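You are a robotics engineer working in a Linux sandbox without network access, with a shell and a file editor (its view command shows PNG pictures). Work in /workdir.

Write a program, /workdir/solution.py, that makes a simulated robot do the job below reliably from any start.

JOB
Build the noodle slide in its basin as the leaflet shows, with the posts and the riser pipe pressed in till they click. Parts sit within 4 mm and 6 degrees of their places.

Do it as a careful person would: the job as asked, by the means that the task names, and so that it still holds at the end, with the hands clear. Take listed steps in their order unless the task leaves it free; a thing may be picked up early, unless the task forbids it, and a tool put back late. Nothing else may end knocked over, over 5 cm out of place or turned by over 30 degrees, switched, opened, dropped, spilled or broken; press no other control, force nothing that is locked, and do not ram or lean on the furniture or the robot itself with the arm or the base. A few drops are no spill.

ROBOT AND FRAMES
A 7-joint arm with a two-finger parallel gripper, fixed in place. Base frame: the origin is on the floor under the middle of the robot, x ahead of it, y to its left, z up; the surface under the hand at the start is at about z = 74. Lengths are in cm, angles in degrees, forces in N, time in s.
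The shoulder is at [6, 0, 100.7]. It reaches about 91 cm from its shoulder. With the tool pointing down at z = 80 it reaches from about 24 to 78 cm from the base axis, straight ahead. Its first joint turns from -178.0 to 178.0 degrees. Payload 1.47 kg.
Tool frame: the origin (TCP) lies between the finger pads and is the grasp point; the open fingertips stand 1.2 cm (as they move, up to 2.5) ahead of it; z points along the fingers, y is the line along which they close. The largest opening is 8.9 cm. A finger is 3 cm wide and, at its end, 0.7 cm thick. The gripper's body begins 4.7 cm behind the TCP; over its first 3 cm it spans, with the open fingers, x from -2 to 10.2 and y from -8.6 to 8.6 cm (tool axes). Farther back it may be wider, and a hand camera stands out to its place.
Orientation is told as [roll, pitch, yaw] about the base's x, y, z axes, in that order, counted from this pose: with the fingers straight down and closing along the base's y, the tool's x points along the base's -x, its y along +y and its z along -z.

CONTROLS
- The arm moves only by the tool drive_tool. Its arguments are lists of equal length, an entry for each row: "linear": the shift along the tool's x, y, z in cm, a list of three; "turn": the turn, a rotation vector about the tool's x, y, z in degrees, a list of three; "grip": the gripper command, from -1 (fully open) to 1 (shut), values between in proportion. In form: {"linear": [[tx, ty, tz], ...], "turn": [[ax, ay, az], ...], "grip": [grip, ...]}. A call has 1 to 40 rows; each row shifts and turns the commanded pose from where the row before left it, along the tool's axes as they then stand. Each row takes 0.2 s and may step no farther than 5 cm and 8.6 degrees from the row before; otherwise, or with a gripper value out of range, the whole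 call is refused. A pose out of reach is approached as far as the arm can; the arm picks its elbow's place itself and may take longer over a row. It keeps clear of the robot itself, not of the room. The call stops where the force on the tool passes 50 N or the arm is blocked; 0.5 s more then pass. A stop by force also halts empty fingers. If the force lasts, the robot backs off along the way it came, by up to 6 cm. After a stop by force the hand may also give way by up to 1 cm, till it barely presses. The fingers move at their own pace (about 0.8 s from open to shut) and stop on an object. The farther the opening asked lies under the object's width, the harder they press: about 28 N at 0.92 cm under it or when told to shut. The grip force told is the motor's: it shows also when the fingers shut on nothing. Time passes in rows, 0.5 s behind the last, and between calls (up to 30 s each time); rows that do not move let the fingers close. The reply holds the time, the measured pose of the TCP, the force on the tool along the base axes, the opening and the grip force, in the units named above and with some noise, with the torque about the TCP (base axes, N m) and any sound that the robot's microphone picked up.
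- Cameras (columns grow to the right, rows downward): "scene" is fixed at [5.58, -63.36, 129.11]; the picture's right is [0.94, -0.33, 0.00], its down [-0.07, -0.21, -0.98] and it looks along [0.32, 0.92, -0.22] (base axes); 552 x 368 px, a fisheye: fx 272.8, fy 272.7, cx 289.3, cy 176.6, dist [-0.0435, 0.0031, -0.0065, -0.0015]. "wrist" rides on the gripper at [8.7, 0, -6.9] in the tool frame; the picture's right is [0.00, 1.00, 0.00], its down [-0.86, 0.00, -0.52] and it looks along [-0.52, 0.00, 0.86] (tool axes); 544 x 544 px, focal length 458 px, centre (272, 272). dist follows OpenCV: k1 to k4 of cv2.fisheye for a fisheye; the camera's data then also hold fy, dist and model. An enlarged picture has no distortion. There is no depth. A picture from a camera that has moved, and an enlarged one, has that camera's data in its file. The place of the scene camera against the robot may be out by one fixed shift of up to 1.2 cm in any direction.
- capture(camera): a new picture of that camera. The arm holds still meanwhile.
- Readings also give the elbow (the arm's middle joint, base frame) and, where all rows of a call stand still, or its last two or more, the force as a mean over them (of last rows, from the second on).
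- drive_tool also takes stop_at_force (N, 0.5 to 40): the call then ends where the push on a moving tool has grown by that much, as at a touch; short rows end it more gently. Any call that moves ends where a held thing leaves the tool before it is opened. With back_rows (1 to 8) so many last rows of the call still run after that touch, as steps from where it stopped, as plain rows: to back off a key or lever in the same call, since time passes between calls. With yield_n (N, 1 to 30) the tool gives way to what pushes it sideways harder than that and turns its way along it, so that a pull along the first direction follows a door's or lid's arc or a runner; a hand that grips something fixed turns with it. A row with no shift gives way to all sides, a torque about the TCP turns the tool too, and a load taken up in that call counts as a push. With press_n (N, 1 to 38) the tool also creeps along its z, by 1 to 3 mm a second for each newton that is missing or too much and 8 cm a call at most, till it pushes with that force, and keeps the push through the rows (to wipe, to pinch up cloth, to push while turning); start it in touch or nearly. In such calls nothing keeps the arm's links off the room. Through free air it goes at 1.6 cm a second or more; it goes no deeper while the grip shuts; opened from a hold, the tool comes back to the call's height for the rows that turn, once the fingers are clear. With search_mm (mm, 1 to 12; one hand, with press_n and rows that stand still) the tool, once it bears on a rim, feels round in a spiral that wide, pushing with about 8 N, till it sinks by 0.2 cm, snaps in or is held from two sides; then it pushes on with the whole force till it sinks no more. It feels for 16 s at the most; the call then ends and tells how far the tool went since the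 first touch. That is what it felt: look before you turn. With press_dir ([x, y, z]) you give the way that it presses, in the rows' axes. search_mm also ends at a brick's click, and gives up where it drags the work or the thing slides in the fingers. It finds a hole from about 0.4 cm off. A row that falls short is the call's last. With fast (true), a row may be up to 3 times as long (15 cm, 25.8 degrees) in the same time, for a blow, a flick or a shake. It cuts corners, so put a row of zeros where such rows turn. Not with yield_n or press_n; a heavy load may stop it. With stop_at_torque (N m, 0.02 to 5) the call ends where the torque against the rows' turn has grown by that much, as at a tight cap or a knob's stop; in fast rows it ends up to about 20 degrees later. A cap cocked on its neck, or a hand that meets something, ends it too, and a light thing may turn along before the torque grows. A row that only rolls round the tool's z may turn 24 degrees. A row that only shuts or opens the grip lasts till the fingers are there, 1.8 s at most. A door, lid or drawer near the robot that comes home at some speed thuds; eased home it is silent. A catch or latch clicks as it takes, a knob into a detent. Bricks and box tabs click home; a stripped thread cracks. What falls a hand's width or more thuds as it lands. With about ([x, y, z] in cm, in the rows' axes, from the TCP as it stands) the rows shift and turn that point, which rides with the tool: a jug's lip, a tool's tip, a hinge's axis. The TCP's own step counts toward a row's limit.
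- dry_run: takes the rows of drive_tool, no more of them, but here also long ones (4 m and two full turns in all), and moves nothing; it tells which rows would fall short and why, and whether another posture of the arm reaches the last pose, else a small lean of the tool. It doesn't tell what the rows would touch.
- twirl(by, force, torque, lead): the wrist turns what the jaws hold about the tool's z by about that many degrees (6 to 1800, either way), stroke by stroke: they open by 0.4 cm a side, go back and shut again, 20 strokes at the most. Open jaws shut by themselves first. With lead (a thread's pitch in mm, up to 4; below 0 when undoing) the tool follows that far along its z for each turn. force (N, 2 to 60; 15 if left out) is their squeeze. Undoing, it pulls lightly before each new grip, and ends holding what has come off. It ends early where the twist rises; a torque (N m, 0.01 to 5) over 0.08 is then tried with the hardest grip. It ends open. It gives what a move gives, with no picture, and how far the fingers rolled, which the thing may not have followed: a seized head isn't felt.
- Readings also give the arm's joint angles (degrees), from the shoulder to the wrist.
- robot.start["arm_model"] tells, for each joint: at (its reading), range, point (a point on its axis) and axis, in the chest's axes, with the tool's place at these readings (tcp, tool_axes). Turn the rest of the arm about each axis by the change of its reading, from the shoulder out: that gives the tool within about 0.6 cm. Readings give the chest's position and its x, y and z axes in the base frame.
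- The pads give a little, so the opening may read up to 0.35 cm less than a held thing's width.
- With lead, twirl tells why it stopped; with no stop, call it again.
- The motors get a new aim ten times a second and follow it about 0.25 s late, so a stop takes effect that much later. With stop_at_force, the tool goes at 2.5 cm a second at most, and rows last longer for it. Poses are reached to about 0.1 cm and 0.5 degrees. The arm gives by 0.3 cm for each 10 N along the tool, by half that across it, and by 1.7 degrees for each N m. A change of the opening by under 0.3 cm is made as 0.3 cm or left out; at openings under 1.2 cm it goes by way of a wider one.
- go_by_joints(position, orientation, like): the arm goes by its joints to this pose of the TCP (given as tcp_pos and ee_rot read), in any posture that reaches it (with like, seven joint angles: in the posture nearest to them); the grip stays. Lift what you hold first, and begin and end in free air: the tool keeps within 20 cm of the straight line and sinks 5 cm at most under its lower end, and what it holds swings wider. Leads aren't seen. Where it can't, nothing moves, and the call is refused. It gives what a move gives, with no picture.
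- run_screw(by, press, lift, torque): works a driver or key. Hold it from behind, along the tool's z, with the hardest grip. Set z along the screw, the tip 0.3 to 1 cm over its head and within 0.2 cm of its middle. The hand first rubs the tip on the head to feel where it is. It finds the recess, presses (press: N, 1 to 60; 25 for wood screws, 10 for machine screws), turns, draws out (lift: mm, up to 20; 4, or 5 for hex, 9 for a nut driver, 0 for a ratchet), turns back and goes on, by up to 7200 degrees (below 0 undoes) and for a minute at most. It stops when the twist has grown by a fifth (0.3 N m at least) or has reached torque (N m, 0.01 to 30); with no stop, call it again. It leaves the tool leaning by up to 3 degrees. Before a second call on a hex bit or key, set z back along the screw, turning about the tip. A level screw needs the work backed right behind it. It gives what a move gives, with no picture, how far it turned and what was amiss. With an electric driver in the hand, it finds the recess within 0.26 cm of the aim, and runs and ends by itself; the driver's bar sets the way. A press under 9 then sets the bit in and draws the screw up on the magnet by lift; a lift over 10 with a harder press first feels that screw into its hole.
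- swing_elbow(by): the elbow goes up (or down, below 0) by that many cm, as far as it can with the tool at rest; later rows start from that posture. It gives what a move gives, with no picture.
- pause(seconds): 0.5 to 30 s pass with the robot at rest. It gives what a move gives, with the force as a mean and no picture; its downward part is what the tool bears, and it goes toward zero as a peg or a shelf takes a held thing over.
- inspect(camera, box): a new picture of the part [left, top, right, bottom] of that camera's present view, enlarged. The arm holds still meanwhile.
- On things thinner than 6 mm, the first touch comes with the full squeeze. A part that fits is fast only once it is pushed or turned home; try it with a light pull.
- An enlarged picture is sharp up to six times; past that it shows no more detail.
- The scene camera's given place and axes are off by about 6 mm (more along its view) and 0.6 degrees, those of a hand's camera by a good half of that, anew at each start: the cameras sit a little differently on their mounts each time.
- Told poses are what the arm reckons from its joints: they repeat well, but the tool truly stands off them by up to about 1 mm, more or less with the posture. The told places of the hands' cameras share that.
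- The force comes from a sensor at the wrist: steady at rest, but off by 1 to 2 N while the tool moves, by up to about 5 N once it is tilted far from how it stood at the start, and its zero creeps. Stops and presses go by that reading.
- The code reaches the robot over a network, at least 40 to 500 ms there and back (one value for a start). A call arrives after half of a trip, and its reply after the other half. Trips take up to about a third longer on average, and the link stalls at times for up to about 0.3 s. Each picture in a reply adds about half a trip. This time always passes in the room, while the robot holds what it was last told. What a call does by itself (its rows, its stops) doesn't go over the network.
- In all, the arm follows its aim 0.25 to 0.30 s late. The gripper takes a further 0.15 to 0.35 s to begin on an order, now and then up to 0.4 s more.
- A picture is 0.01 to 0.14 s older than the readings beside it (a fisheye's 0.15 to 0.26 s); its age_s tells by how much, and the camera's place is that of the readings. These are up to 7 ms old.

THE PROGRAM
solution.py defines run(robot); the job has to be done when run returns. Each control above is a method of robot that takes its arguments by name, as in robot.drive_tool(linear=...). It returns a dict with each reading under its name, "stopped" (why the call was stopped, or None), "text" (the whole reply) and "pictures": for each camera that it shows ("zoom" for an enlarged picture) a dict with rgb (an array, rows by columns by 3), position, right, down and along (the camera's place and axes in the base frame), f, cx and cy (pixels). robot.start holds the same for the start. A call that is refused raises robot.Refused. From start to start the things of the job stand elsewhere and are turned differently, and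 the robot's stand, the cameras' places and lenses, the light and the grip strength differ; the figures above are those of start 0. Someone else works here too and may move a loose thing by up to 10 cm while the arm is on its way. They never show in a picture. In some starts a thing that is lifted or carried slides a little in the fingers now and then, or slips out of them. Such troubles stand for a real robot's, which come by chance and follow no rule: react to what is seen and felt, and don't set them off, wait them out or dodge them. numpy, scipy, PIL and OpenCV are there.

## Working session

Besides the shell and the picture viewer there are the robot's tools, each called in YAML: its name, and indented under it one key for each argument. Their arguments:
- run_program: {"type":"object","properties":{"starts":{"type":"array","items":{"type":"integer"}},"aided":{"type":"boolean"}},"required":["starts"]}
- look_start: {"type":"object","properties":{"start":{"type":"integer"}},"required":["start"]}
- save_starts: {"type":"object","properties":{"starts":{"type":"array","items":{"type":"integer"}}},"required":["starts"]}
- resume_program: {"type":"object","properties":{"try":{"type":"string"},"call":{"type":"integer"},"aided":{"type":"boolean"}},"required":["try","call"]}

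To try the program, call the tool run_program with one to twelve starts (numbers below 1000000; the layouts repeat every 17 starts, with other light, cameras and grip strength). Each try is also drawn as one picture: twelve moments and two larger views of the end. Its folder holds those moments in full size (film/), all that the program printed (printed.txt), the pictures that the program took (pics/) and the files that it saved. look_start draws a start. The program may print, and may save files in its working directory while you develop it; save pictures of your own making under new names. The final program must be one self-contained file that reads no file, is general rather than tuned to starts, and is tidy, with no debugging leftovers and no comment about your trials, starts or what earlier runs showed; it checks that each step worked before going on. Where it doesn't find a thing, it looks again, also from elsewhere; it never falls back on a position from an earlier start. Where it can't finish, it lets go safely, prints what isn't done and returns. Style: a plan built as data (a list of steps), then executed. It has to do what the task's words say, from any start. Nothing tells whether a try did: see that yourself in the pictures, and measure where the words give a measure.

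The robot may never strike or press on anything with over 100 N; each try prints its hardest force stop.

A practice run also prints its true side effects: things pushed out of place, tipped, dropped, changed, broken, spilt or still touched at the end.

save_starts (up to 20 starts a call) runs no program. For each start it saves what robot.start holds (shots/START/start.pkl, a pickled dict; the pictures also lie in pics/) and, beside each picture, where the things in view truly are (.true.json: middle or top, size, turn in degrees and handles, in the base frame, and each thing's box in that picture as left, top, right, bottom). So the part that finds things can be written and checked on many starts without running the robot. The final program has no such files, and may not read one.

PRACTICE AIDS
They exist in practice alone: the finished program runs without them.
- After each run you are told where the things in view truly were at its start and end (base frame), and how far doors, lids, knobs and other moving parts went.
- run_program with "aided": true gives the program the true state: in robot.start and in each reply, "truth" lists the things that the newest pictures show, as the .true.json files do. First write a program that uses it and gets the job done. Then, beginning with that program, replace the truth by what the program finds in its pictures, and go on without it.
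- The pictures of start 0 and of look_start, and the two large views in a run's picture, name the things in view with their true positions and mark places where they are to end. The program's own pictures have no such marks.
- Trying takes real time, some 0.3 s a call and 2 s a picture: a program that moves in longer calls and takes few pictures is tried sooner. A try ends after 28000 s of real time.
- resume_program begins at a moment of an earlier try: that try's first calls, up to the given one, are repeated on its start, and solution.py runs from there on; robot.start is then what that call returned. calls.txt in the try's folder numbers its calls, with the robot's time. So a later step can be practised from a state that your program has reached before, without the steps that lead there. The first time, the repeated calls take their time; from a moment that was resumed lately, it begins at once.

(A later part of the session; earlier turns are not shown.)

View /workdir/runs/037_start47/film.png

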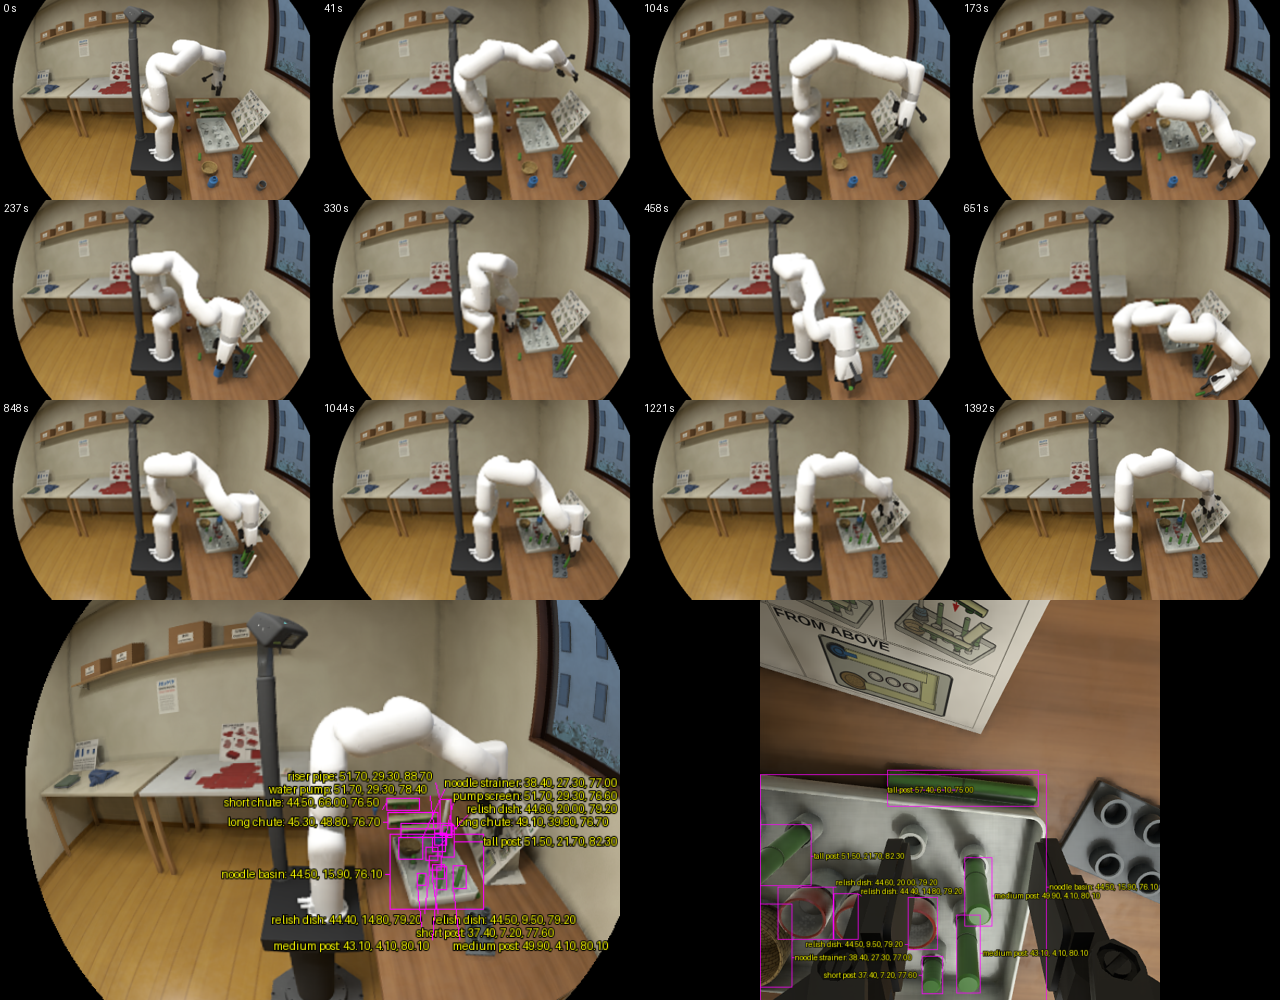

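```bash
cd /workdir && n=$(grep -n "stops so far" runs/037_start47/log.txt | head -1 | cut -d: -f1); sed -n "$((n-22)),$((n+3))p" runs/037_start47/log.txt | cut -c1-260; cat dev/t_drop.py
```

```text
#268 413s STEP short post 14.53 2.00 30 stage 0
#272 440s update short post (-0.05 -0.1 0) [s1.0 c0.90 e0.65 k0.75] TRUE-EST (0.05 0.16 -0.02) tilt 90
#276 446s gripped short post 2.00 F: [-1.1, 0.0, -1.6] | mean force: [-1.04, -0.01, -1.67] | w: 1.99
#279 449s refused go_by_joints it found no way there; nothing moved (-39.7 -32.1 -1.9 164.9 28.3 65.3 46) (-39.7 -44.1 -1.9 164.9 28.3 65.3 46) (29.37 -7.98 91.36)
#281 450s refused go_by_joints it found no way there; nothing moved (-39.7 -38 -1.8 164.9 28.3 65.4 46.2) (-39.7 -44.1 -1.9 164.9 28.3 65.3 46) (29.37 -7.98 91.36)
#283 451s refused go_by_joints it found no way there; nothing moved (-39.7 -41.1 -1.9 164.9 28.3 65.5 46.1) (-39.7 -44.1 -1.9 164.9 28.3 65.3 46) (29.37 -7.98 91.36)
#284 451s refused go_by_joints it found no way there; nothing moved (-39.7 -41.1 -1.9 164.9 28.3 65.5 46.1) (-39.7 -42.6 -1.9 164.9 28.3 65.4 46.05) (29.16 -7.78 90.76)
#286 452s refused go_by_joints it found no way there; nothing moved (-45.2 -42.5 3.5 164.4 31.5 67.4 43.4) (-39.7 -44.1 -1.9 164.9 28.3 65.3 46) (29.37 -7.98 91.36)
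#296 463s held (-0.07 -0.09 0.22 -0.04 0.37 -0.55) [s0.9 c0.97 e0.95 k0.48] TRUE-EST (-0.16 0.07 -0.01) tilt 179
#298 468s held (-0.02 0 0.03 0.04 -0.11 0.16) [s0.9 c0.97 e0.91 k0.54] TRUE-EST (-0.1 0.09 0.03) tilt 180
#302 473s laid (0.04 -0.02 -0.02) F: [0.3, -0.7, 1.9] | w: 1.99 | stopped in row 9: touch
#311 492s update short post (-0.02 -0.04 0) [s1.0 c0.98 e0.88 k1.00] TRUE-EST (-0.05 0.02 -0.05) tilt 180
#311 492s STEP short post 1.97 2.00 0 goal
#314 498s update short post (0.01 -0.02 0) [s1.0 c0.96 e0.69 k0.92] TRUE-EST (-0.05 0.05 -0.05) tilt 180
#318 505s gripped short post 2.00 F: [0.1, 0.3, 0.1] | mean force: [0.09, 0.29, 0.18] | w: 1.95
#331 520s basin (0.02 0.02 0) [s0.3 c0.97 e0.72 k1.00] TRUE-EST (-0.06 -0.06 0.02) tilt 0 dyaw -0.6
#331 520s held (-0.07 0.04 0.07 -0.32 -0.06 0) [s1.0 c0.96 e0.90 k1.00] TRUE-EST (0 -0.04 0.05) tilt 180
#333 524s basin (0.01 0 -0.03) [s0.2 c0.99 e0.69 k1.00] TRUE-EST (-0.07 -0.05 0.02) tilt 0 dyaw -0.5
#333 524s held (-0.04 0 0.05 0.11 0.08 -0.03) [s1.0 c0.93 e0.83 k0.98] TRUE-EST (-0.04 0.03 0.06) tilt 179
#337 530s lowered (0.02 0.03 2.04) F: [0.0, 0.1, 0.1] | w: 1.95 | stopped in row 12: touch
#338 534s searched (0.01 -0.03 -0.09) F: [-1.0, 0.1, 1.9] | mean force: [-2.32, -0.62, 8.28] | w: 1.95 | the tool went since the first touch: [-0.02, -0.05, -2.14] | stopped in row 8: it sank and bears again, or is held from two sides; the commanded pose is no
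#339 536s pressed 22 80.32 F: [-8.5, -4.0, 22.4] | mean force: [-7.81, -3.63, 20.35] | w: 1.95
#340 538s pressed 30 79.77 F: [0.3, 0.2, 0.8] | mean force: [-7.57, -3.83, 24.96] | w: 1.95 | stops so far: 1, the hardest at 50 N | stopped in row 8: the force on the tool passed its limit at 50 N (the readings are from after the stop); the commanded pose is 
#342 541s TROUBLE the short post does not click F: [-0.5, 0.0, 0.2] | w: 4.37 | stops so far: 1, the hardest at 50 N
#350 554s update short post (0.01 0.01 -0.01) [s0.7 c0.97 e0.83 k0.99] TRUE-EST (0.01 -0.02 0.06) tilt 180
#350 554s STEP short post 23.82 2.00 30 stage 90
# t_drop.py seed count [kinds] : plans for parts dropped on the table near where they were
__name__='x'; exec(open('/workdir/dev/t_plan.py').read())
def build_to(W,b,k,rng):
    for s in PLAN[:k]:
        parts=[p for p in W.all(s.kind) if p.on is not b]; part=parts[rng.integers(len(parts))]; part.local,part.on=s.place,b
    parts=[p for p in W.all(PLAN[k].kind) if p.on is not b]; return parts[rng.integers(len(parts))]
def drop(W,part,rng,sd=5):
    tree=cKDTree(np.concatenate([o.cloud for o in W.others(part)])); ter=Terrain(W.others(part),arm,(0,))
    while True:
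        turns=rest_turns(part.kind)[part.kind in RODS:]; k=rng.integers(len(turns))
        yaw=heading(part.pose[:3,0])+rng.normal()*15 if part.kind in CHUTES else rng.random()*360
        T=shift(*(part.middle[:2]+rng.normal(size=2)*sd),TABLE)@about(Z,yaw)@part.shape.resting(turns[k]); d=about(Z,rng.random()*360)[:3,0]*0.1
        for _ in range(100):
            c=apply(T,part.shape.cloud)
            if (ter.layers[0][ter.cells(c)]<np.maximum(c[:,2],TABLE+0.5)).all(): break
            T=pose(d)@T
        else: continue
        if W.over_table(apply(T,part.shape.middle),2): return T
def scenario(seed,kinds=()):
    rng=np.random.default_rng(seed); i=rng.integers(17); W,P,b=world(i)
    k=rng.choice([k for k,s in enumerate(PLAN) if not kinds or s.kind in kinds]); part=build_to(W,b,k,rng)
    part.local=drop(W,part,rng); part.sure=part.kind not in ENDS_ALIKE
    return i,k,W,P,b,part,b.pose@PLAN[k].place
def trip(P,part,goal):
    out=[]
    for k in range(6):
        t0=time.time(); way=P.transfer(part,goal)
        if not np.isfinite(way.cost): return out+[f'FAIL {part.middle.round()} take {costs_of(P.takings(part,P.terrain(part))).min():.0f} blockers {[o.kind for o in P.blockers(part,goal,[t for t in P.world.things if t.on is None and t.kind not in FIXTURES])]}']
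        st=P.stances(part.kind,way.place,[way.grip],P.terrain(part))[0]; flags=''
        v=next((v for v in (P.viewpoint(part.middle,22+1.1*part.shape.radius+f,way.stance.tool) for f in (0,6,14)) if v is not None),None)
        ter=P.terrain(); pts=hand_points(round(way.stance.opening,1))
        if v is None: flags+=' NOVIEW'
        elif P.route(P.overhead(v,pts,ter)[1],P.overhead(way.stance.tool@shift(z=-way.stance.slide),pts,ter)[1],pts,ter) is None: flags+=' NOROUTE1'
        pts=np.r_[hand_points(way.grip.width),apply(inv(way.grip.tool),part.shape.cloud)]; ter=P.terrain(part)
        if P.route(P.overhead(shift(z=3.5)@way.stance.tool,pts,ter)[1],P.overhead(st.tool,pts,ter)[1],pts,ter) is None: flags+=' NOROUTE2'
        out.append(f'{way.cost:.0f} w{way.grip.width:.1f} take {way.stance.cost:.0f}/{lean(way.stance.tool):.0f}{"s" if way.stance.slide else ""} put {st.cost:.0f}/{lean(st.tool):.0f}{"s" if st.slide else ""}'+flags+(f' stage{angle(way.place[:3,2],Z):.0f}' if way.place is not goal else '')+f' {time.time()-t0:.0f}s')
        part.local=way.place
        if way.place is goal: return out
        part.sure=True
    return out+['LOOP']
if sys.argv[0].endswith('t_drop.py'):
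  seeds=range(int(sys.argv[1]),int(sys.argv[1])+int(sys.argv[2])) if ',' not in sys.argv[1] else map(int,sys.argv[1].strip(',').split(','))
  for seed in seeds:
    i,k,W,P,b,part,goal=scenario(seed,[a.replace('_',' ') for a in sys.argv[3:]])
    print(seed,'w',i,part.kind,round(part.tilt),' > '.join(trip(P,part,goal)),flush=True)
```

```bash
cd /workdir && wc -l src/*.py && cat src/a_base.py src/g_hand.py
```

```text
    71 src/a_base.py
    70 src/b_arm.py
   208 src/c_shapes.py
   457 src/d_vision.py
   205 src/e_world.py
   402 src/f_planner.py
    93 src/g_hand.py
   474 src/h_builder.py
    41 src/i_plan.py
    12 src/j_run.py
  2033 total
"""Builds the noodle slide: finds the parts with the wrist camera and fits them in the leaflet's order.

Lengths are in cm, angles in degrees, forces in N. A pose is a 4 x 4 matrix.
"""
import re
from collections import Counter
from dataclasses import dataclass, field
from functools import lru_cache
from itertools import cycle, product

import cv2
import numpy as np
from scipy.optimize import least_squares
from scipy.spatial import cKDTree
from scipy.spatial.transform import Rotation

TABLE = 74.0
X, Y, Z = np.eye(3)
inv, norm = np.linalg.inv, np.linalg.norm


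# ---------------------------------------------------------------- poses

def spin(axis, degrees):
    turn, along = np.radians(degrees)[..., None, None], np.outer(axis, axis)
    return along + np.cos(turn) * (np.eye(3) - along) + np.sin(turn) * np.cross(np.eye(3), axis)


def pose(place=(0, 0, 0), turn=np.eye(3)):
    T = np.eye(4)
    T[:3, :3], T[:3, 3] = turn, place
    return T


def shift(x=0.0, y=0.0, z=0.0):
    return pose((x, y, z))


def about(axis, degrees):
    return pose(turn=spin(axis, degrees))


def twist(six):
    return pose(six[:3], Rotation.from_rotvec(six[3:], degrees=True).as_matrix())


def untwist(T):
    return np.r_[T[:3, 3], Rotation.from_matrix(T[:3, :3]).as_rotvec(degrees=True)]


def apply(T, points):
    return points @ T[:3, :3].T + T[:3, 3]


def apart(A, B):
    """The distance and the angle between two poses."""
    six = untwist(inv(A) @ B)
    return norm(six[:3]), norm(six[3:])


def angle(a, b):
    return np.degrees(np.arctan2(norm(np.cross(a, b)), np.dot(a, b)))


def heading(vector):
    return np.degrees(np.arctan2(vector[..., 1], vector[..., 0]))


def wrap(degrees):
    return (degrees + 180) % 360 - 180



# ---------------------------------------------------------------- moving the hand

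class Trouble(Exception):
    """Something did not go as planned."""


class Hand:
    """The robot's controls in terms of poses."""
    FLIP, WIDEST = np.diag([-1.0, 1, -1]), 8.89

    def __init__(self, robot):
        self.robot, self.reading, self.grip, self.clicks = robot, robot.start, -1.0, 0

    @property
    def pose(self):
        turn = Rotation.from_euler("xyz", self.reading["ee_rot"], degrees=True).as_matrix()
        return pose(self.reading["tcp_pos"], turn @ self.FLIP)

    @property
    def opening(self):
        return self.reading["gripper_width"]

    @property
    def empty(self):
        return self.opening < 0.15

    @property
    def joints(self):
        return np.array(self.reading["joint angles"])

    def call(self, control, **arguments):
        """Runs a control and listens for clicks; tells whether it ran to its end."""
        try:
            self.reading = getattr(self.robot, control)(**arguments)
        except self.robot.Refused:
            return False
        self.clicks += bool(re.search(r"heard:.*(snap|click)", self.reading["text"]))
        if "left the tool" in (self.reading["stopped"] or ""):
            raise Trouble("it slipped out of the fingers")
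        return not self.reading["stopped"]

    def drive(self, rows, **options):
        return all(self.call("drive_tool", linear=some[:, :3].tolist(), turn=some[:, 3:].tolist(),
                             grip=[self.grip] * len(some), **options)
                   for some in np.split(np.array(rows), range(40, len(rows), 40)))

    def follow(self, poses, pace=4.6, **options):
        """Leads the tool through these poses, by at most this many cm a row; tells whether it came to their end."""
        here, rows = self.pose, []
        for there in poses:
            distance, degrees = apart(here, there)
            count = int(max(distance / pace, degrees / 8.3)) + 1
            step = untwist(inv(here) @ there) / count
            for _ in range(count):
                rows.append(step)
                step = np.r_[step[:3] @ twist(step)[:3, :3], step[3:]]
            here = there
        return self.drive(rows, **options)

    def move(self, poses, pace=4.6, **options):
        """Follows poses that should be free of any touch."""
        if not self.follow(poses, pace, **options) or apart(self.pose, poses[-1])[0] > 1:
            raise Trouble("the hand was held up on its way")

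    def settle(self, goal):
        for _ in range(2):
            distance, degrees = apart(self.pose, goal)
            if distance > 0.04 or degrees > 0.25:
                self.follow([goal], 1)

    def press(self, force, **options):
        """Pushes straight down."""
        self.drive(np.zeros((8, 6)), press_n=force, press_dir=(-self.pose[2, :3]).tolist(), **options)

    def open_to(self, width):
        self.grip = float(np.clip(1 - 2 * width / self.WIDEST, -1, 1))
        if abs(self.opening - width) > 0.15:
            self.drive(np.zeros((1, 6)))

    def repose(self, goal, joints):
        """Goes to a pose by the joints, into the given posture; tells whether the robot found a way there."""
        orientation = Rotation.from_matrix(goal[:3, :3] @ self.FLIP).as_euler("xyz", degrees=True)
        before = self.reading
        arrived = self.call("go_by_joints", position=goal[:3, 3].tolist(), orientation=orientation.tolist(),
                            like=joints.tolist())
        if not arrived and self.reading is not before:
            raise Trouble("the arm was held up on its way")
        return arrived

    def picture(self, optics):
        return View(self.robot.capture(camera="wrist")["pictures"]["wrist"], self.pose, self.opening, optics)
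```

```bash
cd /workdir && cat src/h_builder.py src/i_plan.py src/j_run.py
```

```text
# ---------------------------------------------------------------- doing the steps

SURVEY = [(38, -28, 18), (64, -28, 30), (66, 0, 36), (66, 28, 36),
          (62, 54, 32), (38, 54, 20), (38, 26, 15), (38, 0, 15)]
ATTEMPTS, FRESH_LOOK_EVERY = 17, 6
TOUCH, LIGHT_PUSH, FIRM_PUSHES = 4, 10, (22, 30, 37)


class Builder:
    """Finds, takes, fits and checks the parts."""

    def __init__(self, robot):
        self.hand, self.arm, self.world = Hand(robot), Arm(robot.start), World()
        first = View(robot.start["pictures"]["wrist"], self.hand.pose, self.hand.opening, self.world.optics)
        self.planner = Planner(self.arm, self.world, inv(self.hand.pose) @ first.told)
        self.held, self.done, self.doubts, self.stance = None, {}, set(), Stance(opening=WIDE_OPEN)
        self.survey_turns = cycle((0, 70, -70))

    @property
    def basin(self):
        return self.world.one("basin")

    def loose(self):
        return [thing for thing in self.world.things if thing.kind not in FIXTURES and thing not in self.done.values()]

    def exposed(self):
        """The done steps whose parts merely sit in their seats, with nothing fitted into them since."""
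        return [step for step in self.done if not step.clicks and not any(
            later.number > step.number and (later.place == step.place)[:2, 3].all() for later in self.done)]

    # ------------------------------------------------------------ getting about

    def unfold(self):
        """Leaves the start's posture for the one that the planner works with."""
        here = self.hand.pose
        self.hand.follow([shift(z=max(0, TABLE + 34 - here[2, 3])) @ here])
        ahead = heading(here[:3, 3] - self.arm.shoulder)
        for reach, height in ((42, 36), (46, 40), (38, 42)):
            goal = pose(self.arm.shoulder * [1, 1, 0]) @ about(Z, ahead) @ shift(reach, 0, TABLE + height) @ DOWN
            if self.hand.repose(goal, self.arm.inverse(goal)[0]):
                return
        raise Trouble("the arm does not unfold")

    def swing(self, joints, halvings=3):
        """Goes to a posture, by halves where the robot finds no way for the whole; tells whether it got there."""
        hand, goal = self.hand, self.arm.forward(joints)[0][0]
        if hand.repose(goal, joints):
            return True
        if not halvings:
            return hand.follow([goal], 2) and apart(hand.pose, goal)[0] < 2
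        return self.swing((hand.joints + joints) / 2, halvings - 1) and self.swing(joints, halvings - 1)

    def travel(self, goal, all_the_way=False):
        """Brings the hand to a place straight over the goal, or on to the goal itself; gently, if it holds a part."""
        hand, planner = self.hand, self.planner
        points, terrain = hand_points(round(hand.opening, 1)), planner.terrain(self.held)
        if self.held:
            points = np.r_[points, apply(self.held.local, self.held.shape.cloud)]
            for joints in planner.drawn_in(hand.joints, points, terrain):
                self.swing(joints)
        clear = planner.overhead(hand.pose, points, terrain)[0]
        if clear[2, 3] > hand.pose[2, 3]:
            hand.follow([clear])
        end = planner.overhead(goal, points, terrain)[1]
        route = planner.route(hand.joints, end, points, terrain) if np.isfinite(end).all() else None
        if route is None or not all(map(self.swing, planner.strides(hand.joints, route) if self.held else route)):
            planner.failed.append(goal)
            raise Trouble("there is no clear way")
        log("posture", hand.joints, end, when=abs(hand.joints - end)[3:].max() > 8)
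        if all_the_way:
            hand.move([goal])

    def back_off(self, rise):
        """Opens the hand as its stance allows, and leaves the way it came."""
        hand = self.hand
        hand.open_to(self.stance.opening)
        out = hand.pose @ shift(z=-self.stance.slide)
        self.stance = Stance(opening=self.stance.opening)
        hand.follow([out, shift(z=rise) @ out], 1.2)

    # ------------------------------------------------------------ looking

    def look(self):
        return self.hand.picture(self.world.optics)

    def look_at(self, target, distance, near, **options):
        for farther in (0, 6, 14):
            viewpoint = self.planner.viewpoint(target, distance + farther, near, **options)
            if viewpoint is not None:
                self.travel(viewpoint, True)
                return self.look()
        raise Trouble("there is no place to look from")

    def facing(self, target, turn=0):
        return about(Z, heading(target - self.arm.shoulder) + turn) @ DOWN

    def look_around(self, target, distance):
        return [self.look_at(target, distance, self.facing(target, turn)) for turn in (-90, 0, 90)]

    def survey(self):
        views, turn = [], next(self.survey_turns)
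        for x, y, lean in SURVEY:
            near = about(Z, heading(np.array([x, y]) - self.arm.shoulder[:2]) / 2 + turn) @ DOWN
            views.append(self.look_at(np.array([x, y, TABLE]), 52, near, leans=(lean,)))
        return views

    def find_everything(self):
        """Surveys the table, learns the camera from the basin, and finds the other things."""
        world, views = self.world, []
        self.unfold()
        while self.basin is None:
            if len(views) >= 3 * len(SURVEY):
                raise Trouble("the basin is not to be seen")
            views += self.survey()
            world.balance_white(views)
            world.find(views, ["basin"])
        middle = self.basin.middle
        views.append(self.look_at(middle + (28, 0, 8), 52, self.facing(middle), leans=(50, 60)))
        world.find(views, ["leaflet"])
        close = [self.look_at(middle, 38, self.facing(middle, turn), leans=(lean,))
                 for turn, lean in ((-100, 9), (0, -4), (100, 9))]
        world.balance_white(close)
        world.calibrate(views[-2:-1] + close)
        world.measure_table(views)
        world.find(views + close, world.missing())
        log("missing", world.missing(), world.optics.mount, world.table)
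        if world.missing():
            self.search()
        world.note_spread()

    def take_stock(self, views):
        """Finds the missing things in these views, and notes which of the known ones have moved."""
        world = self.world
        world.find(views, world.missing(), np.inf)
        missing = world.missing()
        world.review(views, [thing for kind in FIXTURES for thing in world.all(kind)] + self.loose())
        self.check(views, self.exposed())
        if world.missing() != missing:
            world.find(views, world.missing(), np.inf)
        for view in views: dev_picture(self, view)

    def search(self):
        """Looks for what is missing: round where it was last seen, all over the table, in the rack and the basin."""
        world = self.world
        self.hand.open_to(WIDE_OPEN)
        for count, spot in enumerate(world.lost[:2]):
            if world.missing() or not count:
                self.take_stock(self.look_around(np.r_[spot[:2], TABLE + 2], 48))
        if world.missing():
            self.take_stock(self.survey())
        for holder in world.all("rack") + [self.basin]:
            if world.missing():
                self.take_stock(self.look_around(holder.middle, 36))
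        world.lost.clear()
        log("searched", world.missing())

    def sight(self, part):
        """Takes a close look at a part and its neighbours; from two sides, if it doesn't stand upright."""
        stance = min(self.planner.takings(part, self.planner.terrain(part)), key=lambda stance: stance.cost)
        near = self.facing(part.middle) if stance.tool is None else stance.tool
        aside = -70 * np.sign(wrap(heading(near[:3, 0]) - heading(part.middle - self.arm.shoulder)) + 1e-6)
        views = [self.look_at(part.middle, 22 + 1.1 * part.shape.radius, about(Z, turn) @ near)
                 for turn in ((aside, 0) if part.tilt > 4 else (0,))]
        seen = self.world.update(part, views)
        if not seen and part in self.world.things:
            self.world.forget(part)
        self.world.review(views, [*self.world.all("rack"), *(thing for thing in self.loose() if thing is not part)])
        for view in views: dev_picture(self, view)
        if self.world.lost:
            raise Trouble("things are not where they were")

    def first_doubt(self, thing):
        """Whether a weak sign that a thing has moved is the first in this step, and so worth a closer look."""
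        doubt = thing, len(self.done)
        first = doubt not in self.doubts
        self.doubts.add(doubt)
        return first

    def sight_again(self, part):
        """Makes sure that a part is still there just before it is gripped; gives the small change of its pose."""
        world, view, was = self.world, self.look(), Thing(part.kind, part.pose)
        world.update(part, [view])
        dev_picture(self, view)
        slid = part.kind in CHUTES and not ends_show(part, view, world.others(part)) and self.first_doubt(part)
        if slid or part not in world.things or not same_pose(part, was, 0.6, 6):
            raise Trouble(f"the {part.kind} is not where it was")
        return part.pose @ inv(was.pose)

    def sight_held(self, view):
        """Finds how the part sits in the fingers."""
        part, world = self.held, self.world
        pinch = self.hand.pose @ shift(z=fingertip(self.hand.opening) - 1)
        moved, proof = world.refit(part, [view], (0.25, 0.08, 0.3, 0.7, 3, 1), (0.5,), pinch)
        if proof.score < CONVINCING:
            log("held poor", proof)
            for turn in (0, -20, 20, -40, 40):
                swung = Thing(part.kind, pinch @ about(Y, turn) @ inv(pinch) @ part.pose)
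                swung = fit(swung, [view], world.others(part), (1, 0.2, 1, 4, 12, 6), (1.5, 0.5), pinch)
                rival = evidence(swung, [view], world.others(part))
                if rival.score > proof.score + 0.06 and rival.edges > proof.edges + 0.06:
                    moved, proof = swung, rival
        log("held", untwist(inv(pinch) @ moved.pose @ inv(part.pose) @ pinch), proof, truth=moved)
        if proof.seen > 0.3 and proof.score < 0.3:
            dev_picture(self, view)
            raise Trouble(f"the {part.kind} is not seen in the fingers")
        part.move_to(moved.pose)

    def sight_basin(self, view):
        """Keeps track of the basin, which slides a little when it is pushed on."""
        world, basin = self.world, self.basin
        if evidence(basin, [view], world.others(basin)).seen:
            moved, proof = world.refit(basin, [view], (0.5, 0.5, 0, 0, 0, 2), (1.0, 0.4))
            log("basin", untwist(inv(basin.pose) @ moved.pose)[[0, 1, 5]], proof, truth=moved)
            if proof.seen < 0.15 or proof.edges > 0.4:
                basin.move_to(moved.pose)
            elif self.first_doubt(basin):
                world.lost.append(basin.middle)
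                raise Trouble("the basin is not where it was")

    def sight_seat(self, view, step):
        """The pose in which the step's part is to end, from how the basin and the part's support stand now."""
        self.sight_basin(view)
        world, place = self.world, self.basin.pose @ step.place
        for support in world.all(step.support):
            moved, proof = world.refit(support, [view], (0.2, 0.2, 0, 0.7, 0.7, 0), (0.4,))
            top = support.shape.high * Z
            log("support", apply(moved.pose, top) - apply(support.pose, top), proof, truth=moved)
            if proof.score > BELIEVABLE:
                place = pose(apply(moved.pose, top) - apply(support.pose, top)) @ place
        return place

    def check(self, views, steps):
        """Takes those steps as undone whose parts these views show out of place."""
        for step in steps:
            part = self.done[step]
            before = evidence(part, views, self.world.others(part))
            if before.seen < 0.4:
                continue
            moved, proof = self.world.refit(part, views, (0.5, 0.5, 0.15 * len(views), 4, 4, 4), (1.2, 0.5))
            log("check", part.kind, untwist(inv(part.pose) @ moved.pose), before, proof, truth=part)
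            if proof.score < 0.25:
                self.world.forget(self.done.pop(step))
            elif proof.score > before.score + 0.08 and not same_pose(moved, part, 0.42, 6):
                self.done.pop(step).move_to(moved.pose)

    def inspect(self):
        """Looks at the basin and what is built in it from three sides."""
        views = self.look_around(self.basin.middle + 6 * Z, 46)
        self.world.update(self.basin, views)
        self.check(views, self.exposed())
        for view in views: dev_picture(self, view)

    # ------------------------------------------------------------ handling

    def take(self, part, way):
        """Comes down on the part, makes sure that it is still there, grips it and lifts it."""
        hand, tool, back = self.hand, way.stance.tool, shift(z=-way.stance.slide)
        hand.open_to(way.stance.opening)
        self.stance = Stance(opening=way.stance.opening)
        self.travel(tool @ back)
        tips = apply(tool @ back, hand_points(way.stance.opening)[:100])[:, 2].min()
        over = shift(z=max(part.cloud[:, 2].max() + 1.5 - tips, 0))
        self.planner.failed.append(tool)
        hand.move([over @ tool @ back], 1, stop_at_force=TOUCH + 1)
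        tool = self.sight_again(part) @ tool
        hand.move([over @ tool @ back, tool @ back], 0.4, stop_at_force=TOUCH)
        self.stance = way.stance
        if way.stance.slide:
            hand.move([tool], 0.3, stop_at_force=TOUCH)
        hand.settle(tool)
        hand.open_to(0)
        log("gripped", part.kind, way.grip.width, hand.reading["text"])
        if hand.empty or abs(hand.opening - way.grip.width) > 0.5:
            raise Trouble(f"the fingers missed the {part.kind}")
        self.planner.failed.pop()
        self.stance = Stance(opening=way.stance.opening)
        self.held, part.on, part.local = part, hand, inv(hand.pose) @ tool @ inv(way.grip.tool)
        hand.move([shift(z=3.5) @ hand.pose], 0.8)

    def aligned(self, place, like):
        """The tool's pose that brings the held part to the place; a round part turns as little as it can."""
        part = self.held
        if part.kind in ROUND:
            turn = (like @ part.local)[:3, :3]
            place = pose(place[:3, 3], Rotation.align_vectors([place[:3, 2]], [turn[:, 2]])[0].as_matrix() @ turn)
        return place @ inv(part.local)

    def line_up(self, tool, place, step):
        """Brings the held part to just over its place, by two looks; gives the tool's pose for the part in place."""
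        hand, planner, planned = self.hand, self.planner, tool
        over = shift(z=0.8 + (step.depth if step else 0))
        for _ in range(2):
            view = self.look()
            if step:
                place = self.sight_seat(view, step)
            self.sight_held(view)
            dev_picture(self, view)
            tool = self.aligned(place, tool)
            if apart(tool, planned)[1] > 8 and not planner.allows(tool, hand.opening + 0.8, planner.terrain(self.held)):
                raise Trouble(f"the {self.held.kind} has turned too far in the fingers")
            level = shift(z=max(hand.pose[2, 3] - tool[2, 3], over[2, 3]))
            hand.move([level @ tool, over @ tool], 0.5, stop_at_force=TOUCH + 1)
        hand.settle(over @ tool)
        return tool

    def seat(self, tool, step):
        """Lowers the held part into its seat, feeling for it if need be; tells whether it went all the way in."""
        hand = self.hand
        hand.follow([shift(z=-0.7) @ tool], 0.13, stop_at_force=TOUCH)
        log("lowered", (hand.pose - tool)[:3, 3], hand.reading["text"])
        if hand.pose[2, 3] - tool[2, 3] > (0.6 if step.clicks else 0.3):
            hand.press(FIRM_PUSHES[0] if step.clicks else LIGHT_PUSH, search_mm=4)
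            log("searched", (hand.pose - tool)[:3, 3], hand.reading["text"])
        return -0.62 - step.clicks < hand.pose[2, 3] - tool[2, 3] < (0.6 if step.clicks else 0.36)

    def click_in(self, clicks):
        """Presses the held rod till there is one more click than so many; tells whether it came.

        A rod that may be the wrong way up is spared the hardest push.
        """
        hand = self.hand
        for force in FIRM_PUSHES if self.held.sure else FIRM_PUSHES[:-1]:
            if hand.clicks == clicks:
                hand.press(force)
                log("pressed", force, hand.pose[2, 3], hand.reading["text"])
        return hand.clicks > clicks

    def let_go(self, place, on=None):
        part, self.held = self.held, None
        part.on = on
        part.move_to(place)
        self.back_off(5.5)

    def put(self, way, step):
        """Carries the held part to its seat or, with no step, to its resting place, and leaves it there."""
        hand, part = self.hand, self.held
        stance = self.planner.stances(part.kind, way.place, [way.grip], self.planner.terrain(part))[0]
        if stance.tool is None:
            raise Trouble(f"there is no room to put the {part.kind} down")
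        tool, clicks = stance.tool, hand.clicks
        self.travel(tool)
        if step is None:
            tool = self.line_up(tool, way.place, step)
            if hand.follow([shift(z=-1) @ tool], 0.13, stop_at_force=TOUCH - 1):
                self.planner.failed.append(tool)
                raise Trouble(f"nothing is felt under the {part.kind}")
            log("laid", (hand.pose - tool)[:3, 3], hand.reading["text"])
            self.stance = stance
            return self.let_go(tool @ part.local)
        for _ in range(3):
            tool = self.line_up(tool, way.place, step)
            if self.seat(tool, step) or hand.clicks > clicks:
                break
            hand.move([shift(z=step.depth + 3) @ tool], 0.5)
        else:
            self.world.lost.append(self.basin.middle)
            raise Trouble(f"the {part.kind} does not go into its seat")
        fast = not step.clicks or self.click_in(clicks)
        self.stance = stance
        self.let_go(self.basin.pose @ step.place, self.basin)
        if not fast:
            if not part.sure:
                part.move_to(part.end_for_end)
            part.sure = not part.sure
            raise Trouble(f"the {part.kind} does not click")
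        self.done[step], view = part, self.look()
        self.sight_basin(view)
        if not step.clicks:
            self.check([view], [step])
        dev_picture(self, view)

    def set_down(self):
        """Lays what the hand holds on free table, just as it hangs, to be found and taken anew."""
        hand, part = self.hand, self.held
        tool = self.planner.parking(part, hand.pose)
        if tool is not None:
            self.travel(shift(z=5) @ tool)
        hand.follow([shift(z=TABLE - hand.pose[2, 3]) @ hand.pose], 0.3, stop_at_force=TOUCH)
        self.stance = Stance(opening=min(hand.opening + 3, WIDE_OPEN))
        self.let_go(part.pose)
        self.world.forget(part)

    def recover(self):
        """Gets the hand empty and clear after any trouble."""
        hand = self.hand
        try:
            hand.call("pause", seconds=1.5)
            if self.held and not hand.empty:
                hand.follow([shift(z=5) @ hand.pose], 0.8)
                self.set_down()
        except Trouble:
            hand.call("pause", seconds=1.5)
        if self.held and not hand.empty:
            hand.follow([shift(z=TABLE - hand.pose[2, 3]) @ hand.pose], 0.3, stop_at_force=TOUCH)
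        if self.held:
            self.world.forget(self.held)
        self.held = None
        self.back_off(np.clip(TABLE + 22 - hand.pose[2, 3], 2, 16))

    # ------------------------------------------------------------ following the plan

    def choose(self, kind):
        """The loose part of this kind that is easiest to take; one that lies in the basin comes first."""
        parts = [thing for thing in self.loose() if thing.kind == kind]
        if not parts:
            raise Trouble(f"no {kind} is to be seen")
        rim, into_basin = self.basin.shape.high[:2], inv(self.basin.pose)
        parts = [part for part in parts if (abs(apply(into_basin, part.middle)[:2]) < rim).all()] or parts
        return parts[0] if len(parts) == 1 else min(
            parts, key=lambda part: costs_of(self.planner.takings(part, self.planner.terrain(part))).min())

    def cover_of(self, part):
        """The thing that has to come off first, if any, for the way straight up from this part to be free."""
        for upper in self.loose() + [self.done[step] for step in self.exposed()]:
            if upper.middle[2] > part.middle[2] + 2 and not Terrain([upper], self.arm, (0,)).above(part.cloud + Z):
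                return self.cover_of(upper) or upper
        return None

    def set_aside(self, part):
        """Moves a part to free table; tells whether there is a way to."""
        self.done = {step: other for step, other in self.done.items() if other is not part}
        self.sight(part)
        way = self.planner.transfer(part, None)
        if np.isfinite(way.cost):
            self.take(part, way)
            self.put(way, None)
        return np.isfinite(way.cost)

    def make_room(self, part, goal):
        """Moves a loose thing that is in the hand's way."""
        if not any(map(self.set_aside, self.planner.blockers(part, goal, self.loose()))):
            self.world.forget(part)
            raise Trouble(f"there is no way to take the {part.kind}")

    def advance(self, step):
        """Brings a part to the step's place, or one move nearer to it."""
        if self.world.lost or all(thing.kind != step.kind for thing in self.loose()):
            return self.search()
        part, goal = self.choose(step.kind), self.basin.pose @ step.place
        self.sight(part)
        if not step.clicks and same_pose(part, Thing(part.kind, goal), 0.3, 4):
            self.done[step], part.on, part.local = part, self.basin, step.place
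            return
        cover = self.cover_of(part) or self.cover_of(Thing(part.kind, goal))
        if cover not in (None, part) and self.set_aside(cover):
            return
        way = self.planner.transfer(part, goal)
        if not np.isfinite(way.cost):
            return self.make_room(part, goal)
        log("STEP", step.kind, way.cost, way.grip.width, round(angle(-way.stance.tool[:3, 2], Z)), "goal" if way.place is goal else f"stage {angle(way.place[:3, 2], Z):.0f}")
        self.take(part, way)
        self.put(way, step if way.place is goal else None)

    def follow(self, plan):
        """Does the steps in their order, and again those that turn out undone, till a last look finds all in place."""
        attempts = Counter()
        while True:
            step = next((step for step in plan if step not in self.done), None)
            attempts[step] += 1
            if attempts[step] > ATTEMPTS:
                raise Trouble("too many attempts")
            try:
                if step and attempts[step] % FRESH_LOOK_EVERY:
                    self.advance(step)
                else:
                    self.inspect()
                    if len(self.done) == len(plan):
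                        return
            except Trouble as trouble:
                print(f"Trying again: {trouble}.")
                log("TROUBLE", str(trouble), self.hand.reading["text"])
                self.recover()


# ---------------------------------------------------------------- the plan

@dataclass(eq=False)
class Step:
    """One part to fit: its number in the leaflet, its pose in the basin's axes, and how deep it sinks into its seat.

    support names the part that it stands on, where that has play.
    """
    number: int
    kind: str
    place: np.ndarray
    depth: float
    clicks: bool = False
    support: str = None


def chute_place(posts, yaw):
    middle = np.mean(POST_SOCKETS[posts], 0)
    return shift(*middle, FLOOR + SHAPES[posts + " post"].high[2] - CHUTE_SEAT) @ about(Z, yaw)


CHUTE_SEAT, RISER_SEAT, SPOUT_SEAT = 1.2, 1.65, 1.8
RISER_FOOT = FLOOR + SHAPES["pump"].high[2] - RISER_SEAT
SPOUT_FOOT = RISER_FOOT + SHAPES["riser"].high[2] - SPOUT_SEAT

PLAN = [
    Step(2, "strainer", shift(*STRAINER_RING, FLOOR), 0.6),
    Step(2, "screen", shift(*PUMP_RING, FLOOR), 0.9),
    Step(3, "pump", shift(*PUMP_RING, FLOOR), 3.6),
    *[Step(4, "dish", shift(*at, 3.6), 0.6) for at in DISH_HOLDERS],
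    *[Step(5, "short post", shift(*at, FLOOR), 2.4, clicks=True) for at in POST_SOCKETS["short"]],
    *[Step(6, "medium post", shift(*at, FLOOR), 2.4, clicks=True) for at in POST_SOCKETS["medium"]],
    Step(7, "riser", shift(*PUMP_RING, RISER_FOOT), RISER_SEAT, clicks=True, support="pump"),
    *[Step(7, "tall post", shift(*at, FLOOR), 2.4, clicks=True) for at in POST_SOCKETS["tall"]],
    Step(8, "long chute", chute_place("short", 180), CHUTE_SEAT),
    Step(9, "short chute", chute_place("medium", -90), CHUTE_SEAT),
    Step(10, "long chute", chute_place("tall", 0), CHUTE_SEAT),
    Step(11, "spout", shift(*PUMP_RING, SPOUT_FOOT), SPOUT_SEAT, support="riser"),
]


def run(robot):
    builder = Builder(robot)
    try:
        builder.find_everything()
        builder.follow(PLAN)
    except Trouble as trouble:
        print(f"Stopping: {trouble}.")
        builder.recover()
    undone = [f"step {step.number} ({step.kind})" for step in PLAN if step not in builder.done]
    print("Not done: " + ", ".join(undone) if undone else "The noodle slide is built.")
```

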